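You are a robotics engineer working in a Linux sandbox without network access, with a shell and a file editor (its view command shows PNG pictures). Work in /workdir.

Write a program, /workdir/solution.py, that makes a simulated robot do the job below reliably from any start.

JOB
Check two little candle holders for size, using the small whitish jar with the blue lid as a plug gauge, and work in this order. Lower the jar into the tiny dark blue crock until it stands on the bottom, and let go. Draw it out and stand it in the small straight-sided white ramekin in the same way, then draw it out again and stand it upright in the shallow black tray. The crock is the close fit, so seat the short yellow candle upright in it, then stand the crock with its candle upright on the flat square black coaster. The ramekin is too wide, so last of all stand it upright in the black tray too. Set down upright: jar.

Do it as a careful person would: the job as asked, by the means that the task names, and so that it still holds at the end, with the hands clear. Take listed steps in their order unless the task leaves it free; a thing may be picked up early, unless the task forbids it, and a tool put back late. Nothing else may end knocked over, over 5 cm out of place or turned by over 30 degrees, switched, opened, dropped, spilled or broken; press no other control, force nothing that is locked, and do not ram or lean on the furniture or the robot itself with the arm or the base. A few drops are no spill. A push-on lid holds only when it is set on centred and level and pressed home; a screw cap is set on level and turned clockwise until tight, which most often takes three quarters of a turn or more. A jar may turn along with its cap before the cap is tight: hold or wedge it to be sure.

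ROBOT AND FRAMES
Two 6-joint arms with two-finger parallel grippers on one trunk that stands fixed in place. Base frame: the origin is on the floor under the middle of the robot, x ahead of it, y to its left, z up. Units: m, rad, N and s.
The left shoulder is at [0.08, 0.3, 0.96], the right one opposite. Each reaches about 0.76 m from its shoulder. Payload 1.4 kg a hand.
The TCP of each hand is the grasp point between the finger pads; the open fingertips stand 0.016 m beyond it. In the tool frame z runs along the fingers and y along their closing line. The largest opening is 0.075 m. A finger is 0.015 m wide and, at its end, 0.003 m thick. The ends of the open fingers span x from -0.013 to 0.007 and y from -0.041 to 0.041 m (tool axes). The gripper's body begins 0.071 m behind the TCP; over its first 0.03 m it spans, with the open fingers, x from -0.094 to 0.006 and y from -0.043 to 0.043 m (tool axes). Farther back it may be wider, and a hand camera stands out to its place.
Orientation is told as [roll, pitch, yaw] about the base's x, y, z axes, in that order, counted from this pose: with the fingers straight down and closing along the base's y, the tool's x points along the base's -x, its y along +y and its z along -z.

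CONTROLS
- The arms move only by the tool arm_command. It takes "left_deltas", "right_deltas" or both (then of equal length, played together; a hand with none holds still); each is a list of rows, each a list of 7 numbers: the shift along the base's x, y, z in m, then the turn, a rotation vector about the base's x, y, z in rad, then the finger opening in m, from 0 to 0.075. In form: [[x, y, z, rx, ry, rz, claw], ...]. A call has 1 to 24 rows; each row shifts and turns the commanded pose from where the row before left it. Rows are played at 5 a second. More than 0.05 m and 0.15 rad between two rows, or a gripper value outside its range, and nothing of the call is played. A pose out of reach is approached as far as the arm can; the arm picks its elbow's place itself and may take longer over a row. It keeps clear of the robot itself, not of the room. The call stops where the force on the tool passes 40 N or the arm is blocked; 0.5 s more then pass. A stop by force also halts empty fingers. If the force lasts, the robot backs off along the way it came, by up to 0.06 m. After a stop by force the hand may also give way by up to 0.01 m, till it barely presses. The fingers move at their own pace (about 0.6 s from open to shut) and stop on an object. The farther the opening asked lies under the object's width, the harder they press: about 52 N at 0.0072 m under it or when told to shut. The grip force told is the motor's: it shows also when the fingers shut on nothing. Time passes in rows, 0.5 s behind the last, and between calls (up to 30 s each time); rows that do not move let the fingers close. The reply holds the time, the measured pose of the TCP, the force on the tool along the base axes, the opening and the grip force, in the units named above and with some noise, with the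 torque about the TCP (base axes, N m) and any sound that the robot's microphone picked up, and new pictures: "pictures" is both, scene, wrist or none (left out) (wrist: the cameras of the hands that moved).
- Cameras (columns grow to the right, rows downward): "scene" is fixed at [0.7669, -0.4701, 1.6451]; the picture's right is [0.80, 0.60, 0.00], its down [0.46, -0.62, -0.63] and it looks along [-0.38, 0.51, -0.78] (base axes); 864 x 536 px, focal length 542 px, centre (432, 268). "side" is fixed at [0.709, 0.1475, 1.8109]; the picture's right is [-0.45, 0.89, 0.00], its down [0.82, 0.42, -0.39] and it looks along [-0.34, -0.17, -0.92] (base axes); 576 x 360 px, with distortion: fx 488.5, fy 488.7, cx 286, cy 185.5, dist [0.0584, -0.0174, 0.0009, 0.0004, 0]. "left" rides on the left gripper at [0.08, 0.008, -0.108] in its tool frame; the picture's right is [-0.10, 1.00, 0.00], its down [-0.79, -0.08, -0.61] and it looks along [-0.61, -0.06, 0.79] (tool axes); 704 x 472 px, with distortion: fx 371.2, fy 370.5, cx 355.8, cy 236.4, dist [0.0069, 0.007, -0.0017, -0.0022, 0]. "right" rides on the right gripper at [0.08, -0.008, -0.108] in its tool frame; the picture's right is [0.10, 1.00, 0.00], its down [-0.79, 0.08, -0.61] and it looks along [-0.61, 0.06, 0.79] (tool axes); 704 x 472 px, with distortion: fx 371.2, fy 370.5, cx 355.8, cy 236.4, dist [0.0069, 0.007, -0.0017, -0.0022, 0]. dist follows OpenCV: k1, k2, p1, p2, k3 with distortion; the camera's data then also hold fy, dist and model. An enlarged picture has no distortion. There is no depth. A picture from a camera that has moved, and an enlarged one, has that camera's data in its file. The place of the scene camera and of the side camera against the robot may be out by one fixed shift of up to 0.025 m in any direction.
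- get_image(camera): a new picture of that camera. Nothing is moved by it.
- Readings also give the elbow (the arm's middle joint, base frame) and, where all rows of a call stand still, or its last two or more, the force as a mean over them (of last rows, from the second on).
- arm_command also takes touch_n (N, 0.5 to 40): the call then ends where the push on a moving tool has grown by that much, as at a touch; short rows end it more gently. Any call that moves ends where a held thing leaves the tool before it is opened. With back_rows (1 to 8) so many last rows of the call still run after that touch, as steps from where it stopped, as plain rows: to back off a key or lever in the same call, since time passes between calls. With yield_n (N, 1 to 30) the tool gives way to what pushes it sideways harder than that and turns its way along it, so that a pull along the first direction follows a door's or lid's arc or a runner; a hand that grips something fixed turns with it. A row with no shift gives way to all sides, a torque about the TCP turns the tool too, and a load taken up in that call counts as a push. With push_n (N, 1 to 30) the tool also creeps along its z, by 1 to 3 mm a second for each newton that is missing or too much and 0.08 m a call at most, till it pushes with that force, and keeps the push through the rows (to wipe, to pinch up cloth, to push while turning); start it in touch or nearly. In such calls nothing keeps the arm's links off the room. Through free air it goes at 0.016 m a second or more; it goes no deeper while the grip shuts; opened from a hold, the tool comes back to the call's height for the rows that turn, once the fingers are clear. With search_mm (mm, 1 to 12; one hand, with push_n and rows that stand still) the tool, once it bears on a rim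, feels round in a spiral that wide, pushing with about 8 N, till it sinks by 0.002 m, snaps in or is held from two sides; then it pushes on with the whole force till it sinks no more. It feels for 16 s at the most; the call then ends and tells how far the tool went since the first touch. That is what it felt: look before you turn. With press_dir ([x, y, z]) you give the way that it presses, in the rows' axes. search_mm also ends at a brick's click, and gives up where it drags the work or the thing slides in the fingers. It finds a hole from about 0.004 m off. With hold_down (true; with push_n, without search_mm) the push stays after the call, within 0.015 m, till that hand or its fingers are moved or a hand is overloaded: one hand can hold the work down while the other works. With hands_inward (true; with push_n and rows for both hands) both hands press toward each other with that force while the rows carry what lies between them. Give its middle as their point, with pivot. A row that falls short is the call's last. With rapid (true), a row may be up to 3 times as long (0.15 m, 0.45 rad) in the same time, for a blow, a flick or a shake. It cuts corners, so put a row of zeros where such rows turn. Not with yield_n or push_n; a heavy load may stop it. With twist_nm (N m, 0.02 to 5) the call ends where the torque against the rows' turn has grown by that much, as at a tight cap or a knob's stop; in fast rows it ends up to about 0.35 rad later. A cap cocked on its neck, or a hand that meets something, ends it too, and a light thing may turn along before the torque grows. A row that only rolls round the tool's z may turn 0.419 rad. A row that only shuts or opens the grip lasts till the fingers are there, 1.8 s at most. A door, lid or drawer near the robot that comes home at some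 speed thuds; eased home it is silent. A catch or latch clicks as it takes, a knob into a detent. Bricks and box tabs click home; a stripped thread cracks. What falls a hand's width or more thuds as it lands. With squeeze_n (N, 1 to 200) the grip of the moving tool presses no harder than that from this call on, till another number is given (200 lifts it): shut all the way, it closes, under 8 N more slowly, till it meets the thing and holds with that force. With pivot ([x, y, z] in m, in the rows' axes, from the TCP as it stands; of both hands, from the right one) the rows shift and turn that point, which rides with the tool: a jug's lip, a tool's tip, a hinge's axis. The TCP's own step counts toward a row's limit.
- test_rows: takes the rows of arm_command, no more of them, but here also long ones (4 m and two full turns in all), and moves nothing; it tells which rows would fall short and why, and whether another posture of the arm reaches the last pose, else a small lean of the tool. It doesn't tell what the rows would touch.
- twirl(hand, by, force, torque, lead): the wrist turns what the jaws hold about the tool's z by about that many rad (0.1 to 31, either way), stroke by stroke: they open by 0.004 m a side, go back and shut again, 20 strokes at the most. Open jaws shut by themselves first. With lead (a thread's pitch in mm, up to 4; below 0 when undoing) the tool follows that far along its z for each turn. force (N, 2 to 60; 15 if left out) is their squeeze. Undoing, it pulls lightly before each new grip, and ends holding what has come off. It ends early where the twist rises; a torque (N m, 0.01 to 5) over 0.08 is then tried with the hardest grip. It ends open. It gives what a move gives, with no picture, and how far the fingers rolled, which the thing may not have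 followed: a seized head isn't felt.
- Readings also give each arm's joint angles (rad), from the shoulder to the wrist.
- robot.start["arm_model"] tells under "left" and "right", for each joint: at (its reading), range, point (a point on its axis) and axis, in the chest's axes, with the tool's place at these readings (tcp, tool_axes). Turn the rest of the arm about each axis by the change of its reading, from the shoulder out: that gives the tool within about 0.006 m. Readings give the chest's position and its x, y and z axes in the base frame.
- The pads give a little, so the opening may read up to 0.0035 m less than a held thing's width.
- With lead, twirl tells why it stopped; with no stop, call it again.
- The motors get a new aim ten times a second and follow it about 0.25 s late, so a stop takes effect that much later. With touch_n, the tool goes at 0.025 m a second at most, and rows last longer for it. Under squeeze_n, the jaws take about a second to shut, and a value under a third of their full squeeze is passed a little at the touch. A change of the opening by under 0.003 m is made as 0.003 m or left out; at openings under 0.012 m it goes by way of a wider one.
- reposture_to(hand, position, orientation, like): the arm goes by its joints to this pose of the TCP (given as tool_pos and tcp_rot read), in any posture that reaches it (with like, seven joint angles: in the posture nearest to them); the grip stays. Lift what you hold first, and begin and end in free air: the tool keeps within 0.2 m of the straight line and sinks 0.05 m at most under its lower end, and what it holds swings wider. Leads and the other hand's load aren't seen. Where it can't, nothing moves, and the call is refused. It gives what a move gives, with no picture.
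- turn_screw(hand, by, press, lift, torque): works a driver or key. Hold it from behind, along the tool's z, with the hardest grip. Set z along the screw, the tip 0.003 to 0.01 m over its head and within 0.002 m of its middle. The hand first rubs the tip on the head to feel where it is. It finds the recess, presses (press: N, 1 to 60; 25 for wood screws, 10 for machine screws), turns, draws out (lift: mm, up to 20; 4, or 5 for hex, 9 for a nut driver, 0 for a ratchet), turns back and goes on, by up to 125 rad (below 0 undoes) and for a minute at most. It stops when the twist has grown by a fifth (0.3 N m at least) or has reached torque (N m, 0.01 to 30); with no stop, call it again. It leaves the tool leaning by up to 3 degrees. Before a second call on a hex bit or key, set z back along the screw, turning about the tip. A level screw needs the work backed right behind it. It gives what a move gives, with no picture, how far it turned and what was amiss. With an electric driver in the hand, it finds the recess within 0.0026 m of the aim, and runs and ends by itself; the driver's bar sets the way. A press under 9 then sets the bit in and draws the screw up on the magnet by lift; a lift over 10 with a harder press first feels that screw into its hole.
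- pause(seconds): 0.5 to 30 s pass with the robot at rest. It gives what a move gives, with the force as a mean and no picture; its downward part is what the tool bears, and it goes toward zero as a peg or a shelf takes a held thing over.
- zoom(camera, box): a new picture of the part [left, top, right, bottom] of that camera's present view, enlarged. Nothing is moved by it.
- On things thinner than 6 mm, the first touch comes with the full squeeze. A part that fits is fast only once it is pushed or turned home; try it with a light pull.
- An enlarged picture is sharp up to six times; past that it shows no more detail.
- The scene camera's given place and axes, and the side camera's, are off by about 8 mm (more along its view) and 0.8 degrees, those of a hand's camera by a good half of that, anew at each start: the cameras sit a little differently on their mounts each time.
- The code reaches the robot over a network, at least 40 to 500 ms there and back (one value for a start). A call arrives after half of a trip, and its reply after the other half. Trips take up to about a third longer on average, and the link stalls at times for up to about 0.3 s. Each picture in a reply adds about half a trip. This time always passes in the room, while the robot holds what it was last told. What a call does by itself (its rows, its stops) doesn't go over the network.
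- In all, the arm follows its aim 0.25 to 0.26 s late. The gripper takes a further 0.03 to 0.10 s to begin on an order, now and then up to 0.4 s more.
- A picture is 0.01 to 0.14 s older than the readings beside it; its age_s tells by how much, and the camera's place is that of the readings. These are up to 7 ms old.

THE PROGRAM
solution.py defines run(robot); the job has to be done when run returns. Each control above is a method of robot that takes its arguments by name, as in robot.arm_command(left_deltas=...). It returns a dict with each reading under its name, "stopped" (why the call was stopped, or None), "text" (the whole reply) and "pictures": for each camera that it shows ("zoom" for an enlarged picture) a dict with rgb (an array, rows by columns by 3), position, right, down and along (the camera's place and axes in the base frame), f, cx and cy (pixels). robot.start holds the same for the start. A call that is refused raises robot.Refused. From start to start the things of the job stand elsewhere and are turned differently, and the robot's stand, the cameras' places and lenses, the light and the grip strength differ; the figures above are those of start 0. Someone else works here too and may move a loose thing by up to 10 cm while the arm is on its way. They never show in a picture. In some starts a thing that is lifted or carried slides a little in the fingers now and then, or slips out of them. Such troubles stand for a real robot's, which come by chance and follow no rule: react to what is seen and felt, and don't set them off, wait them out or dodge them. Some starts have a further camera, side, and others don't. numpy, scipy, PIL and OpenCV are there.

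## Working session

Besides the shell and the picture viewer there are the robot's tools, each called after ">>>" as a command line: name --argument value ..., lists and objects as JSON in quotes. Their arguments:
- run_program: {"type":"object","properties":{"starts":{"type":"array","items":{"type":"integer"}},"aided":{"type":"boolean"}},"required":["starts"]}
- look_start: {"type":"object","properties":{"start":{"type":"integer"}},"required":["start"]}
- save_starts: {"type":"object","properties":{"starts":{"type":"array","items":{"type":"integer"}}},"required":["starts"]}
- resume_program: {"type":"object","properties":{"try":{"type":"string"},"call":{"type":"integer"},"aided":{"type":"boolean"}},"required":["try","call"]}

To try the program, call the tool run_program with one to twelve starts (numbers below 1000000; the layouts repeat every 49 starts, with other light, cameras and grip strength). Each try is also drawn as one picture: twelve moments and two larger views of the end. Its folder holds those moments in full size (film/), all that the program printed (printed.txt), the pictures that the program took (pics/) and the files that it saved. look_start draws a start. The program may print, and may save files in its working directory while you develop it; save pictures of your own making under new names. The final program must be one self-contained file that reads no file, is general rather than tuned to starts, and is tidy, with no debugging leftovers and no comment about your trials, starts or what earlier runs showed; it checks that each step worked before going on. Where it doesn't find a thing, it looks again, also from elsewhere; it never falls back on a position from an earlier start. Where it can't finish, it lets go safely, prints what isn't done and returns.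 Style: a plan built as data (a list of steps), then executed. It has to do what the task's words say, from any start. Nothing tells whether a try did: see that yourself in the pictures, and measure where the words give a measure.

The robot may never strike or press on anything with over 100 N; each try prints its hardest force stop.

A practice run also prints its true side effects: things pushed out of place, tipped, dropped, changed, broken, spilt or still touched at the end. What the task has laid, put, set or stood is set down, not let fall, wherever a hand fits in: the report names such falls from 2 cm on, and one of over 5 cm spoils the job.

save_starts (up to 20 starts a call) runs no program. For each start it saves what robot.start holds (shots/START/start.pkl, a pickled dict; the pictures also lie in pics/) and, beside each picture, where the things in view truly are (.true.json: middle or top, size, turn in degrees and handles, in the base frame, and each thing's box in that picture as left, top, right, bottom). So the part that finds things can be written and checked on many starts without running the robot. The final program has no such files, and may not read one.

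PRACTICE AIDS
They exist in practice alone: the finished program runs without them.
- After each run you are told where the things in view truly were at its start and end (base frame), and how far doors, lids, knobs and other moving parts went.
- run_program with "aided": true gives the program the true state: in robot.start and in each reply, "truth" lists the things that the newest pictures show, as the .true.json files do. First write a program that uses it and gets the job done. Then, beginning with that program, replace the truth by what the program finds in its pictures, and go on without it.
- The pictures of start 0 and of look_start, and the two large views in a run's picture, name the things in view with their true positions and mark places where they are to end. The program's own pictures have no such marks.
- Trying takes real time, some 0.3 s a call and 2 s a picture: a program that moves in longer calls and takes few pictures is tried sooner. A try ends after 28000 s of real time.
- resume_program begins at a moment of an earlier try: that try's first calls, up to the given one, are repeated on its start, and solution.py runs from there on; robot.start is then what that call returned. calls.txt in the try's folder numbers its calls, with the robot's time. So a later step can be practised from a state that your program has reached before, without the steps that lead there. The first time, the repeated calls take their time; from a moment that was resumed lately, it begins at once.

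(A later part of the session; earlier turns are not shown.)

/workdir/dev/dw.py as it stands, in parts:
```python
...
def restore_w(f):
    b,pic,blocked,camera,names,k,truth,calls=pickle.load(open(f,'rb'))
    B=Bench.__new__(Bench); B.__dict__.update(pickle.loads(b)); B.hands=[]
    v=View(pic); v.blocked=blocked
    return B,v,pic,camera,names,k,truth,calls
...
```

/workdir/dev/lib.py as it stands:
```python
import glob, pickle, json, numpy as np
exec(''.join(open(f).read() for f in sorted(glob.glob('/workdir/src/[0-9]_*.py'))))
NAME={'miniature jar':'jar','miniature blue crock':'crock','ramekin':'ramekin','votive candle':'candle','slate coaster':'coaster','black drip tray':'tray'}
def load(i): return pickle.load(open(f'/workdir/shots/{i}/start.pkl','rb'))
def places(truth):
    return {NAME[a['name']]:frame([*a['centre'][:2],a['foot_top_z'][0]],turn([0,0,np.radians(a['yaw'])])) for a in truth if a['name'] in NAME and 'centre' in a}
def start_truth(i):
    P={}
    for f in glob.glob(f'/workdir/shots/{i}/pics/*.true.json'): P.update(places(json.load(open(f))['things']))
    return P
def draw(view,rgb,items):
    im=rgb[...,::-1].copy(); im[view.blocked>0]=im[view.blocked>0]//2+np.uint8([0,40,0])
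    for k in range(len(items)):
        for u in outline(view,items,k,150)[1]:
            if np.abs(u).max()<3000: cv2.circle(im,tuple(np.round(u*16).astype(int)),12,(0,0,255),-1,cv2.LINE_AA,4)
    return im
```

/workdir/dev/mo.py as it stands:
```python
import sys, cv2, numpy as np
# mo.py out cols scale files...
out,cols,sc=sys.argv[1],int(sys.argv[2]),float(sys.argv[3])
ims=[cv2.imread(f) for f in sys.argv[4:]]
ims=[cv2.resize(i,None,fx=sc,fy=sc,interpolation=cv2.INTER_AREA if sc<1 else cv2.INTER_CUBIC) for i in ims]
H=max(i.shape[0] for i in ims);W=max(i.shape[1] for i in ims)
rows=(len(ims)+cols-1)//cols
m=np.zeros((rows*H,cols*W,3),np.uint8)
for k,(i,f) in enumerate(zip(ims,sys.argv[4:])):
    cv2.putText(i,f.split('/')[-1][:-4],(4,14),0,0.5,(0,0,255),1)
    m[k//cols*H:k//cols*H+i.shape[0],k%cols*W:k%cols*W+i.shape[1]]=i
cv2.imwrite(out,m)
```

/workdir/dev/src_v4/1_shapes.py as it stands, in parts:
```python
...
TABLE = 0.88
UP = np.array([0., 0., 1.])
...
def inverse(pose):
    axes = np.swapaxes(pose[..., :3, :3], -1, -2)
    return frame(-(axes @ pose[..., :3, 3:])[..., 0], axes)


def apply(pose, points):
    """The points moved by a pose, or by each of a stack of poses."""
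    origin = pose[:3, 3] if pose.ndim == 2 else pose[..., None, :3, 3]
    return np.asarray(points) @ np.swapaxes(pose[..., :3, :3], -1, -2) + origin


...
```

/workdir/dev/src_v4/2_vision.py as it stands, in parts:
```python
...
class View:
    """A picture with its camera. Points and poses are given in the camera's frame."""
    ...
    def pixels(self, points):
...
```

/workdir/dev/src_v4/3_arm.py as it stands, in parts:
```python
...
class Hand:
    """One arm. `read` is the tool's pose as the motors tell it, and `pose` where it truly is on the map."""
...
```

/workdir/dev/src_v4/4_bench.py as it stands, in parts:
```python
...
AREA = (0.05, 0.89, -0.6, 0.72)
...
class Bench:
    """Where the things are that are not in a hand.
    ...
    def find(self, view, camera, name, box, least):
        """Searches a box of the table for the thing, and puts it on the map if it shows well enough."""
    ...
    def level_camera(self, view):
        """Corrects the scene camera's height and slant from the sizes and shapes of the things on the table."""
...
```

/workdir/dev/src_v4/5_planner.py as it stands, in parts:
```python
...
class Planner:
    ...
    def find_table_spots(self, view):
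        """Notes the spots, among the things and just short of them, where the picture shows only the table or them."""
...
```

View /tmp/m2.png

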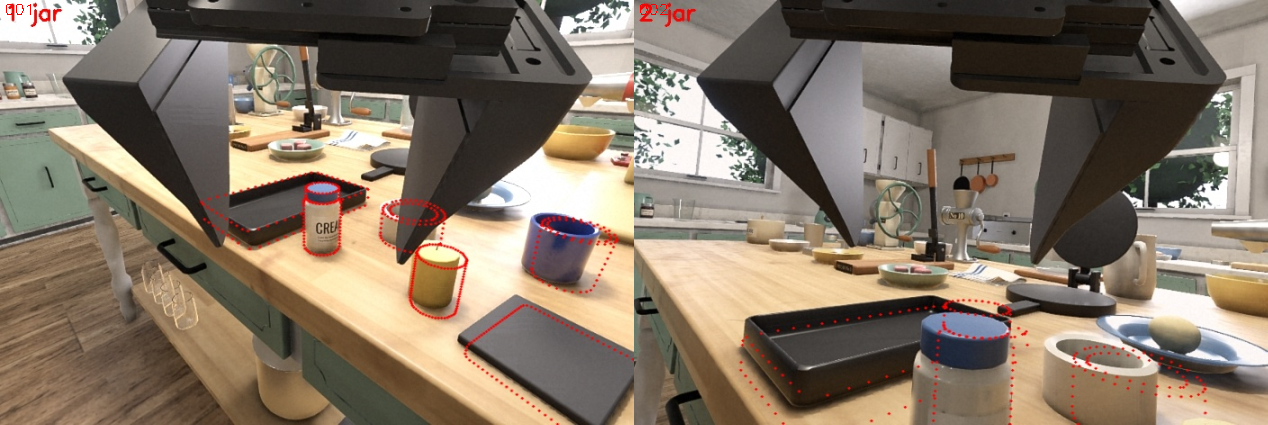

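```bash
cd /workdir && cat dev/dw.py dev/d1.py; cat > /tmp/a.py <<'E'
import sys; sys.path.insert(0,'/workdir/dev')
from lib import *
for k in (3,4,5):
    a=pickle.load(open('/workdir/runs/025_start26/looks/w%03d.pkl'%k,'rb')); print(k,a[-1],a[-2]['jar'])
for k in (1,2):
    a=pickle.load(open('/workdir/runs/025_start26/looks/%03d.pkl'%k,'rb')); print(k,a[-1]['jar'])
E
python /tmp/a.py; head -14 runs/025_start26/calls.txt | cut -c1-150
```

```text
from lib import *
import sys,types
def restore_w(f):
    b,pic,blocked,camera,names,k,truth,calls=pickle.load(open(f,'rb'))
    B=Bench.__new__(Bench); B.__dict__.update(pickle.loads(b)); B.hands=[]
    v=View(pic); v.blocked=blocked
    return B,v,pic,camera,names,k,truth,calls
if __name__=='__main__':
    B,v,pic,camera,names,k,truth,calls=restore_w(sys.argv[1])
    for n in B.places:
        it=[(SHAPES[q],inverse(camera)@p) for q,p in B.places.items()]
        q,f=B.examine(v,camera,B.group(n),B.places[n]); print(n,'old',np.round(match(v,it,list(B.places).index(n)),2),'examined %.2f'%q,np.round(twist_between(B.places[n],f)*1000))
    a=draw(v,pic['rgb'],[(SHAPES[q],inverse(camera)@p) for q,p in B.places.items()])
    print(B.watch(v,camera,names,**k))
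    b=draw(v,pic['rgb'],[(SHAPES[q],inverse(camera)@p) for q,p in B.places.items()])
    cv2.imwrite('/tmp/d.png',np.hstack([a,b]))
import lib
from calib import *
f=sys.argv[1]
B,H,pic,name,k,truth=restore(f)
om=lib.match; of=lib.fit; os_=lib.slide
def m(view,items,k):
    r=om(view,items,k); print('  match',k,np.round(r,2)); lib.last=(view,items); return r
def ft(view,scene,wanted,sigma,reaches,start=None):
    r=of(view,scene,wanted,sigma,reaches,start); print('fit',list(wanted),reaches,np.round(start[:13]/sigma[:13],1),'->',np.round(r[0][:13]/sigma[:13],1)); return r
def sl(*a):
    r=os_(*a); print('slide',a[3],a[4],np.round(np.array(r)*1000,1).tolist()); return r
lib.match=m; lib.fit=ft; lib.slide=sl
try: B.look(H,name,**k)
except Setback as e: print(e)
cv2.imwrite('/tmp/d.png',cv2.resize(draw(lib.last[0],pic['rgb'],lib.last[1])[::-1,::-1],None,fx=2,fy=2))
3 7 {'name': 'miniature jar', 'centre': [0.533, 0.136, 0.917], 'size': [0.042, 0.042, 0.075], 'yaw': -10.0, 'tilt': 0, 'foot_top_z': [0.88, 0.955], 'call': 7}
4 10 {'name': 'miniature jar', 'centre': [0.509, 0.107, 0.918], 'size': [0.042, 0.042, 0.075], 'yaw': -8.0, 'tilt': 0, 'foot_top_z': [0.88, 0.955], 'call': 10}
5 14 {'name': 'miniature jar', 'centre': [0.49, 0.085, 0.917], 'size': [0.042, 0.042, 0.075], 'yaw': -13.0, 'tilt': 0, 'foot_top_z': [0.88, 0.955], 'call': 14}
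1 {'name': 'miniature jar', 'centre': [0.533, 0.136, 0.917], 'size': [0.042, 0.042, 0.075], 'yaw': -10.0, 'tilt': 0, 'foot_top_z': [0.88, 0.955], 'call': 8}
2 {'name': 'miniature jar', 'centre': [0.49, 0.085, 0.917], 'size': [0.042, 0.042, 0.075], 'yaw': -13.0, 'tilt': 0, 'foot_top_z': [0.88, 0.955], 'call': 11}
1 12.7 s arm_command
2 17.2 s arm_command
3 17.3 s get_image
4 25.8 s get_image
5 32.0 s arm_command
6 35.1 s arm_command
7 35.2 s get_image
8 35.6 s get_image
9 41.5 s arm_command
10 41.7 s get_image
11 42.6 s get_image
12 48.6 s arm_command
13 52.5 s arm_command
14 52.6 s get_image
```

```bash
cd /workdir && grep -v '^  c' runs/025_start23/dbg.txt | cut -c1-230 | head -40;  grep '^  c' runs/025_start23/dbg.txt | awk '{n=substr($1,2)+0; if((n>=14&&n<=40)) print}' | cut -c1-200; ls runs/025_start23/looks | head -50
```

```text
W1 c0 unseen [] moved [] maperr ram[-6 8] cro[-5 7] can[-5 7] jar[-6 9] tra[-7 14] coa[-4 5]
W2 c3 unseen [] moved [] maperr ram[-6 8] cro[-5 7] can[-5 7] jar[-6 9] tra[-7 14] coa[-4 5]
MOVE left jar > crock [0 0 0] tilt 45 effort 0.4 
W3 c7 unseen [] moved [] maperr ram[-2 5] cro[-1 4] can[-1 3] jar[-2 5] tra[-4 9] coa[-0 2]
L1 c8 l jar: ram 0.97/0.8 cro 0.85/0.9 can 0.93/0.6 jar 0.84/1.0 tra 0.75/0.7 coa 0.98/0.4 | jump[-7.2 4.4 4.1][-0.5 -1.6 0.8] 1.0s 
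MOVE left jar > crock [0 0 0] tilt 50 effort 0.7 
W4 c10 unseen [] moved [] maperr ram[-3 5] cro[-1 4] can[-2 4] jar[-2 5] tra[-3 8] coa[0 2]
L2 c11 l jar: ram 0.97/0.7 cro 0.77/0.8 can 0.93/1.0 jar 0.80/1.0 tra 0.62/0.3 coa 0.95/0.7 | jump[-0.3 -0.3 -2.3][0.0 0.1 -0.1] 0.7s 
L3 c15 l jar: ram 0.97/0.6 cro 0.69/0.4 can 0.92/0.9 jar 0.83/1.0 tra 0.67/0.2 coa 0.95/0.5 | jump[-0.7 -1.1 -1.0][0.0 0.1 -0.1] 0.7s 
L4 c18 l jar: ram 0.96/0.6 cro 0.68/0.3 can 0.89/1.0 jar 0.78/1.0 coa 0.75/0.5 | jump[0.3 0.2 -0.3][0.1 -0.1 0.1] 0.6s 
  TEXT time_s: 67.6 | left_tool_pos: [0.4858, 0.1346, 1.0512] | left_tcp_rot: [0.009, -0.893, -0.319] | left_ft_force: [2.0, -1.5, 1.9] | left_moment: [0.05, 0.06, 0.06] | left_opening: 0.0183 | left_grip_force: 0.2 | left_joint a
SETBACK c29 the jar has slipped out of the fingers
ZOOM c35 jar [0.81 -0.59 -0.01] > [0.81 -0.59 -0.02]
W5 c35 unseen [] moved ['jar[-11 -1]'] maperr ram[-3 5] cro[-1 5] can[-2 5] tra[-3 9] coa[1 2] jar[-2 5] jar axis[0.81 -0.59 -0.02] truetilt 90
MOVE right jar > None [450 -25 0] tilt -60 effort 141.2 
W6 c38 unseen [] moved [] maperr ram[-3 5] cro[-1 5] can[-2 5] tra[-3 9] coa[1 2] jar[-2 5] jar axis[0.81 -0.59 -0.02] truetilt 90
SETBACK c39 the jar is not where it should be
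L5 c39 r jar: ram 0.07/0.5 cro 0.14/0.8 can 0.00/1.0 tra 0.04/1.0 coa 0.05/0.3 jar 0.31/0.8 | jump[0.2 -0.2 -0.2][0.0 -0.0 -0.0] z22.0 lean90.9 0.8s FAIL the jar is not where it should be
ZOOM c43 jar [0.81 -0.59 -0.01] > [0.81 -0.59 -0.02]
W7 c43 unseen [] moved ['jar[-0 0]'] maperr ram[-3 5] cro[-1 5] can[-2 5] tra[-3 9] coa[1 2] jar[-2 5] jar axis[0.81 -0.59 -0.02] truetilt 90
MOVE right jar > None [450 -25 0] tilt -60 effort 141.4 
W8 c46 unseen [] moved [] maperr ram[-3 5] cro[-1 5] can[-2 5] tra[-3 9] coa[1 2] jar[-2 5] jar axis[0.81 -0.59 -0.02] truetilt 90
L6 c47 r jar: ram 0.98/0.8 cro 0.98/0.5 can 0.92/1.0 tra 0.97/0.7 coa 0.77/0.6 jar 0.64/0.9 | jump[-5.6 3.2 3.8][0.1 -0.4 0.8] z21.5 lean91.0 0.8s 
MOVE right jar > None [500 -75 0] tilt -60 effort 142.9 
SETBACK c47 no hand can move the jar
ZOOM c51 jar [0.81 -0.58 -0.01] > [0.81 -0.59 -0.02]
W9 c51 unseen [] moved ['jar[1 -1]'] maperr ram[-3 5] cro[-3 4] can[-3 4] tra[-2 8] coa[5 3] jar[-2 5] jar axis[0.81 -0.59 -0.02] truetilt 90
MOVE right jar > None [450 -25 0] tilt -60 effort 141.8 
W10 c54 unseen [] moved [] maperr ram[-3 5] cro[-3 4] can[-3 4] tra[-2 8] coa[5 3] jar[-2 5] jar axis[0.81 -0.59 -0.02] truetilt 90
L7 c55 r jar: ram 0.99/0.8 cro 0.97/0.5 can 0.94/1.0 tra 0.88/0.7 coa 0.76/0.6 jar 0.79/0.9 | jump[-5.3 3.9 3.4][0.1 -0.5 0.8] z21.9 lean91.1 0.7s 
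MOVE right jar > None [500 -75 0] tilt -60 effort 142.5 
SETBACK c55 no hand can move the jar
ZOOM c59 jar [0.81 -0.59 -0.01] > [0.81 -0.59 -0.01]
W11 c59 unseen [] moved ['jar[1 -1]'] maperr ram[-3 5] cro[-3 4] can[-3 5] tra[-2 7] coa[6 4] jar[-2 5] jar axis[0.81 -0.59 -0.01] truetilt 90
MOVE right jar > None [500 -75 0] tilt -60 effort 140.4 
SETBACK c59 no hand can move the jar
ZOOM c61 jar [0.81 -0.58 -0.01] > [0.81 -0.59 -0.02]
W12 c61 unseen [] moved ['jar[-0 0]'] maperr ram[-3 5] cro[-3 4] can[-3 5] tra[-2 7] coa[6 4] jar[-2 5] jar axis[0.81 -0.59 -0.02] truetilt 90
MOVE right jar > None [500 -75 0] tilt -60 effort 141.4 
SETBACK c61 no hand can move the jar
  c14 t50 l n1 d[2.4 0.2 3.5] got[3.1 -0.4 3.7] F[-3 0 -1] o75.0 g0 
  c16 t52 l n2 d[16.8 -4.5 -10.3] got[15.8 -4.3 -9.9] F[-6 2 -2] o75.0 g0 
  c17 t53 l n1 d[8.0 -1.6 -4.6] got[7.9 -0.2 -4.3] F[-6 1 -1] o75.0 g0 
  c19 t55 l n1 d[-0.7 -1.9 0.1] got[0.4 -1.8 0.5] F[-2 1 -2] o75.0 g0 
  c20 t56 l n1 d[-1.0 -0.2 -0.8] got[0.1 -0.5 0.0] F[-1 1 -0] o75.0 g0 
  c21 t57 l n1 d[-1.1 0.3 -0.8] got[1.2 0.3 0.9] F[1 -1 2] o75.0 g0 
  c22 t58 l n1 d[-2.3 0.0 -1.7] got[-1.6 -0.4 -2.6] F[3 -0 2] o75.0 g0 
  c23 t59 l n1 d[-0.7 0.4 0.9] got[-0.6 0.0 -0.4] F[-0 1 0] o75.0 g0 
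  c24 t60 l n1 d[-0.1 0.4 1.3] got[-0.3 0.1 -0.2] F[1 0 -1] o75.0 g0 
  c25 t60 l n1 d[0.2 0.3 1.5] got[-0.7 0.9 -0.6] F[1 -1 -3] o75.0 g0 
  c26 t64 l n6 d[0.0 0.0 0.0] got[0.0 -0.4 0.8] F[2 -1 0] o41.1 g31 
  c27 t65 l n2 d[0.2 -0.1 15.0] got[-6.6 2.0 3.6] F[1 0 -4] o41.1 g31 
  c28 t66 l n2 d[6.8 -2.1 14.8] got[6.5 -1.3 15.0] F[-1 -0 -4] o41.1 g31 
  c29 t68 l n20 d[136.2 -18.5 61.0] got[44.9 -17.9 91.0] F[2 -2 2] o18.3 g0 stopped in row 4 (left hand): the held thing left the tool; the commanded pose is now the measured one
  c30 t70 l n4 d[0.0 0.0 0.0] got[-0.2 -0.6 -0.1] F[-1 0 -0] o74.7 g0 
  c31 t72 l n7 d[-51.8 16.7 45.6] got[-48.7 16.2 46.2] F[4 -1 3] o74.7 g0 
  c32 t78 l n24 d[-209.6 333.4 -33.9] got[-211.8 335.9 -35.5] F[0 -2 -1] o74.7 g0 
  c33 t80 l n6 d[-73.1 41.6 -9.2] got[-72.8 40.8 -8.0] F[1 -2 -2] o74.7 g0 
  c36 t98 r n24 d[193.8 310.2 -38.6] got[192.7 307.4 -37.8] F[-5 -3 -5] o75.0 g0 
  c37 t103 r n22 d[13.6 218.5 12.5] got[14.0 220.6 7.2] F[-2 -1 -3] o75.0 g0 
  c40 t110 r n24 d[-51.9 -424.8 33.5] got[-52.9 -423.2 37.5] F[-2 3 -3] o75.0 g0 
001.jpg
001.pkl
002.jpg
002.pkl
003.jpg
003.pkl
004.jpg
004.pkl
005.jpg
005.pkl
006.jpg
006.pkl
007.jpg
007.pkl
008.jpg
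008.pkl
w001.pkl
w002.pkl
w003.pkl
w004.pkl
w005.pkl
w006.pkl
w007.pkl
w008.pkl
w009.pkl
w010.pkl
w011.pkl
w012.pkl
w013.pkl
w014.pkl
w015.pkl
w016.pkl
z035.jpg
z035.pkl
z043.jpg
z043.pkl
z051.jpg
z051.pkl
z059.jpg
z059.pkl
z061.jpg
z061.pkl
z063.jpg
z063.pkl
z071.jpg
z071.pkl
z073.jpg
z073.pkl
```

```bash
cd /workdir && python dev/mo.py /tmp/m.png 2 0.9 runs/025_start23/looks/z035.jpg runs/025_start23/looks/004.jpg runs/025_start23/looks/005.jpg runs/025_start23/looks/006.jpg
```

```text
(no output)
```

View /tmp/m.png

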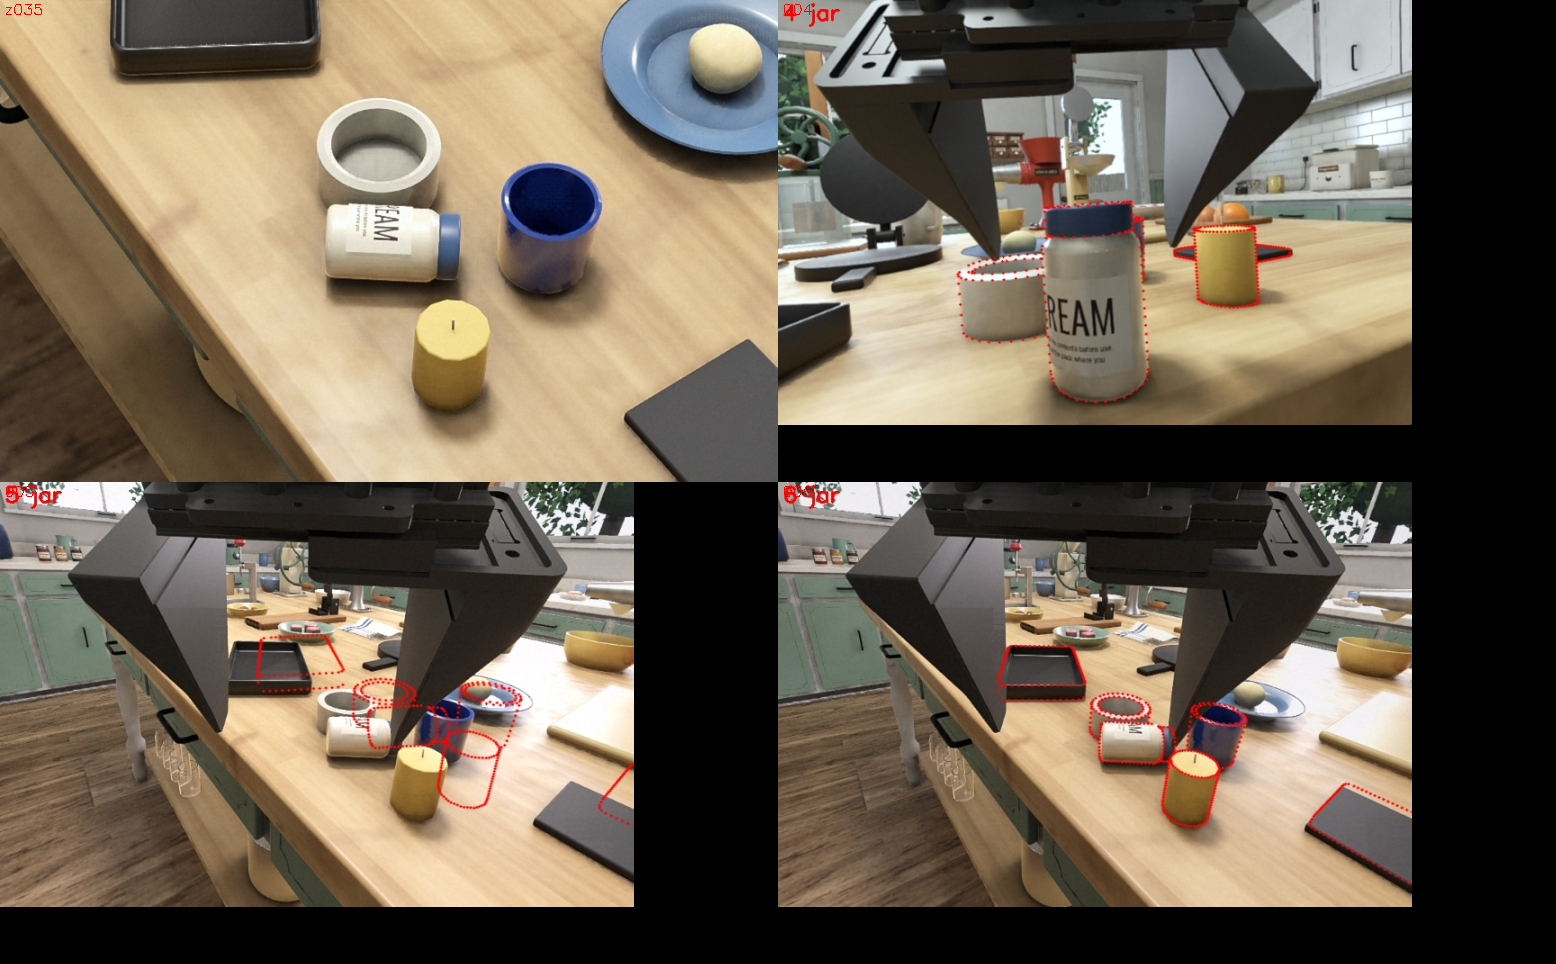

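```bash
cd /workdir && for f in runs/*/dbg.txt; do awk -v F=$f '/^  c/{last=$0} /TEXT/{t=$0} /SETBACK.*slipped/{split(F,a,"/"); printf "%s | %s | %s\n", a[2], $0, substr(last,1,140); p=1} /^W/{if(p){p=0; i=index($0,"truetilt"); print "      ->", (i? substr($0,i-30,60):"?")}}' $f; done 2>/dev/null | cut -c1-250 | tail -70; ls runs | wc -l
```

```text
009_start7 | SETBACK c81 the jar has slipped out of the fingers |   c81 t120 l n20 d[-64.9 161.3 -18.5] got[-56.7 147.8 -9.6] F[2 -1 1] o0.0 g21 stopped in row 20 (left hand): the held thing left the tool; 
      -> ?
009_start8 | SETBACK c88 the jar has slipped out of the fingers |   c88 t157 r n2 d[-1.8 -0.4 14.9] got[-0.4 -0.8 -1.1] F[-9 -2 -3] o14.4 g0 stopped in row 1 (right hand): the held thing left the tool; the 
      -> ?
016_start12 | SETBACK c158 the candle has slipped out of the fingers |   c158 t242 r n24 d[132.8 50.1 65.1] got[38.0 4.0 65.1] F[4 -0 1] o0.0 g0 stopped in row 5 (right hand): the held thing left the tool; the c
      -> ?
017_start16 | SETBACK c37 the jar has slipped out of the fingers |   c37 t74 r n6 d[0.0 0.0 0.0] got[-0.2 -0.3 3.2] F[2 1 -1] o0.0 g34 
      -> 1 2] jar axis[0.00 0.00 1.00] truetilt 0
018_start17 | SETBACK c32 the jar has slipped out of the fingers |   c32 t67 r n6 d[0.0 0.0 0.0] got[-1.3 0.5 2.0] F[-1 1 -2] o0.0 g35 
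      -> 3 9] jar axis[0.00 0.00 1.00] truetilt 0
018_start17 | SETBACK c199 the candle has slipped out of the fingers |   c199 t325 r n20 d[186.9 -21.8 57.4] got[58.0 -14.9 80.7] F[-1 1 -1] o0.0 g34 stopped in row 5 (right hand): the held thing left the tool; 
      -> ] candle axis[0.00 0.00 1.00] truetilt 0
018_start17 | SETBACK c220 the candle has slipped out of the fingers |   c220 t365 r n24 d[135.7 26.6 64.0] got[46.5 -6.1 74.0] F[-1 1 0] o0.6 g0 stopped in row 6 (right hand): the held thing left the tool; the 
      -> ] candle axis[0.00 0.00 1.00] truetilt 0
025_start19 | SETBACK c72 the jar has slipped out of the fingers |   c72 t182 l n24 d[-99.4 193.9 63.3] got[-12.5 37.0 61.4] F[1 0 0] o0.0 g23 stopped in row 6 (left hand): the held thing left the tool; the 
      ->  27] jar axis[0.00 0.00 1.00] truetilt 0
025_start19 | SETBACK c259 the crock has slipped out of the fingers |   c259 t449 r n24 d[-8.8 -346.3 36.4] got[4.8 -78.8 61.4] F[-7 -5 -3] o20.0 g0 stopped in row 6 (right hand): the held thing left the tool; 
      -> 7] crock axis[0.00 0.00 1.00] truetilt 0 candle axis[0.00 0.
025_start19 | SETBACK c281 the crock has slipped out of the fingers |   c281 t495 r n1 d[0.6 0.9 6.3] got[4.9 5.0 11.1] F[-9 -10 -4] o0.0 g4 stopped in row 1 (right hand): the held thing left the tool; the comm
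      -> ] crock axis[0.71 0.70 -0.08] truetilt 0 candle axis[0.71 0.
025_start19 | SETBACK c316 the crock has slipped out of the fingers |   c316 t600 r n24 d[-42.8 -432.8 13.6] got[-20.6 -153.0 97.6] F[3 2 2] o0.0 g0 stopped in row 10 (right hand): the held thing left the tool;
      -> 7] crock axis[0.00 0.00 1.00] truetilt 0 candle axis[0.00 0.
025_start23 | SETBACK c29 the jar has slipped out of the fingers |   c29 t68 l n20 d[136.2 -18.5 61.0] got[44.9 -17.9 91.0] F[2 -2 2] o18.3 g0 stopped in row 4 (left hand): the held thing left the tool; the 
      -> 5] jar axis[0.81 -0.59 -0.02] truetilt 90
025_start26 | SETBACK c250 the candle has slipped out of the fingers |   c250 t391 r n1 d[6.2 -0.3 -5.0] got[9.1 1.2 0.7] F[1 1 -0] o0.0 g41 stopped in row 1 (right hand): the held thing left the tool; the comma
      -> ] candle axis[0.00 0.00 1.00] truetilt 0
47
```

```bash
cd /workdir/dev && cat > /tmp/a.py <<'E'
import sys; sys.path.insert(0,'/workdir/dev')
import lib
from dw import *
B,v,pic,camera,names,k,truth,calls=restore_w('/workdir/runs/025_start19/looks/w022.pkl')
print(names,k,B.refuted,B.leniency); print({n:np.round(p[:3,3],3) for n,p in B.places.items()}); print(truth['crock'],truth['candle'])
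oe=Bench.examine
def ex(s,view,camera,group,place,**kw):
    q,f=oe(s,view,camera,group,place,**kw); print(list(group),np.round(place[:3,3],3),np.round(place[:3,2],2),'-> %.2f'%q,np.round(f[:3,3],3),np.round(f[:3,2],2)); return q,f
Bench.examine=ex
B.find(v,camera,'crock',AREA,0.5)
E
OMP_NUM_THREADS=1 python /tmp/a.py
```

```text
['ramekin', 'crock', 'candle', 'jar', 'tray', 'coaster'] {'anywhere': True} {'crock': [], 'candle': []} 0.06
{'ramekin': array([0.646, 0.146, 0.88 ]), 'tray': array([0.581, 0.358, 0.88 ]), 'coaster': array([ 0.508, -0.237,  0.88 ]), 'jar': array([0.6  , 0.408, 0.884]), 'crock': array([0.482, 0.189, 0.88 ]), 'candle': array([0.483, 0.187, 0.887])}
{'name': 'miniature blue crock', 'centre': [0.501, 0.164, 0.908], 'size': [0.056, 0.055, 0.055], 'yaw': 97.0, 'tilt': 0, 'foot_top_z': [0.88, 0.935], 'call': 286} {'name': 'votive candle', 'centre': [0.502, 0.165, 0.911], 'size': [0.04, 0.04, 0.05], 'yaw': -141.0, 'tilt': 0, 'foot_top_z': [0.886, 0.936], 'call': 286}
['crock', 'candle'] [0.482 0.195 0.88 ] [0. 0. 1.] -> 0.64 [0.482 0.194 0.881] [ 0.03 -0.04  1.  ]
['crock', 'candle'] [0.768 0.047 0.88 ] [0. 0. 1.] -> 0.37 [0.769 0.051 0.881] [-0.01 -0.04  1.  ]
['crock', 'candle'] [0.842 0.103 0.88 ] [0. 0. 1.] -> 0.31 [0.843 0.102 0.881] [ 0.01 -0.06  1.  ]
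['crock', 'candle'] [0.545 0.483 0.88 ] [0. 0. 1.] -> 0.02 [0.549 0.48  0.881] [-0.04 -0.03  1.  ]
['crock', 'candle'] [0.56 0.48 0.88] [0. 0. 1.] -> 0.07 [0.562 0.476 0.883] [-0.08 -0.1   0.99]
['crock', 'candle'] [0.422 0.249 0.908] [ 0.71 -0.71  0.  ] -> 0.19 [0.422 0.25  0.908] [ 0.71 -0.7  -0.01]
['crock', 'candle'] [0.441 0.26  0.908] [ 0.38 -0.92  0.  ] -> 0.07 [0.435 0.258 0.913] [ 0.49 -0.87 -0.09]
['crock', 'candle'] [0.411 0.232 0.908] [ 0.92 -0.38  0.  ] -> 0.10 [0.412 0.241 0.907] [ 0.86 -0.51  0.01]
['crock', 'candle'] [0.462 0.172 0.908] [0.71 0.71 0.  ] -> 0.67 [0.462 0.17  0.912] [ 0.71  0.7  -0.08]
['crock', 'candle'] [0.417 0.214 0.908] [1. 0. 0.] -> 0.18 [0.416 0.213 0.91 ] [ 1.   -0.04 -0.04]
['crock', 'candle'] [0.44  0.182 0.908] [0.71 0.71 0.  ] -> 0.48 [0.448 0.178 0.905] [0.59 0.8  0.08]
['crock', 'candle'] [0.402 0.209 0.908] [1. 0. 0.] -> 0.03 [0.402 0.21  0.908] [ 1.   -0.04 -0.  ]
['crock', 'candle'] [0.421 0.191 0.908] [0.92 0.38 0.  ] -> 0.11 [0.418 0.194 0.905] [0.95 0.31 0.05]
['crock', 'candle'] [0.465 0.254 0.908] [-0. -1.  0.] -> 0.15 [0.467 0.254 0.908] [-0. -1.  0.]
['crock', 'candle'] [0.527 0.199 0.908] [-0.71 -0.71  0.  ] -> 0.38 [0.525 0.199 0.905] [-0.6  -0.8   0.06]
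```

```bash
cd /workdir/dev && cat > /tmp/a.py <<'E'
import sys; sys.path.insert(0,'/workdir/dev')
from lib import *
import types
ims=[]
for i in range(0,40):
    rb=types.SimpleNamespace(start=load(i)); H=[Hand(rb,h) for h in ('left','right')]; B=Bench(rb,H); v=View(rb.start['pictures']['scene']); B.places=start_truth(i); B.level_camera(v); pl=Planner(B,H); pl.find_table_spots(v)
    S=np.array(pl.table_spots); print(i,len(S),S[:,0].min(), 'things minx %.3f'%min(p[0,3] for p in B.places.values()))
    im=rb.start['pictures']['scene']['rgb'][...,::-1].copy(); px=v.pixels(apply(inverse(B.camera),S+UP*TABLE))
    for u in px: cv2.circle(im,tuple(np.round(u).astype(int)),2,(0,0,255),-1)
    for u in v.pixels(apply(inverse(B.camera),np.array([[0.42,y,TABLE] for y in np.arange(-.4,.5,.02)]))): cv2.circle(im,tuple(np.round(u).astype(int)),1,(0,255,0),-1)
    c=np.clip(px.mean(0).astype(int),[190,150],[864-190,536-150]); ims.append(im[c[1]-150:c[1]+150,c[0]-190:c[0]+190]); cv2.putText(ims[-1],str(i),(5,20),0,.7,(0,0,255),2)
for k in (0,1): cv2.imwrite('/tmp/s%d.png'%k,np.vstack([np.hstack(ims[20*k+r*5:20*k+r*5+5]) for r in range(4)]))
E
OMP_NUM_THREADS=1 python /tmp/a.py | paste - - - -
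```

```text
0 93 0.375 things minx 0.379	1 84 0.45 things minx 0.475	2 56 0.45 things minx 0.419	3 131 0.45 things minx 0.456
4 132 0.45 things minx 0.525	5 67 0.425 things minx 0.440	6 93 0.35000000000000003 things minx 0.444	7 155 0.45 things minx 0.469
8 156 0.425 things minx 0.509	9 95 0.4 things minx 0.384	10 87 0.45 things minx 0.417	11 164 0.425 things minx 0.437
12 171 0.4 things minx 0.492	13 120 0.47500000000000003 things minx 0.530	14 62 0.5 things minx 0.481	15 59 0.425 things minx 0.427
16 70 0.47500000000000003 things minx 0.436	17 95 0.45 things minx 0.430	18 56 0.45 things minx 0.433	19 112 0.47500000000000003 things minx 0.513
20 45 0.47500000000000003 things minx 0.482	21 40 0.425 things minx 0.431	22 97 0.425 things minx 0.434	23 82 0.45 things minx 0.441
24 77 0.45 things minx 0.494	25 123 0.525 things minx 0.488	26 34 0.47500000000000003 things minx 0.533	27 54 0.525 things minx 0.488
28 116 0.45 things minx 0.484	29 80 0.5 things minx 0.504	30 117 0.425 things minx 0.436	31 118 0.375 things minx 0.434
32 58 0.25 things minx 0.178	33 116 0.375 things minx 0.396	34 105 0.5 things minx 0.505	35 73 0.5 things minx 0.497
36 126 0.425 things minx 0.458	37 135 0.325 things minx 0.354	38 100 0.45 things minx 0.526	39 123 0.375 things minx 0.410
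```

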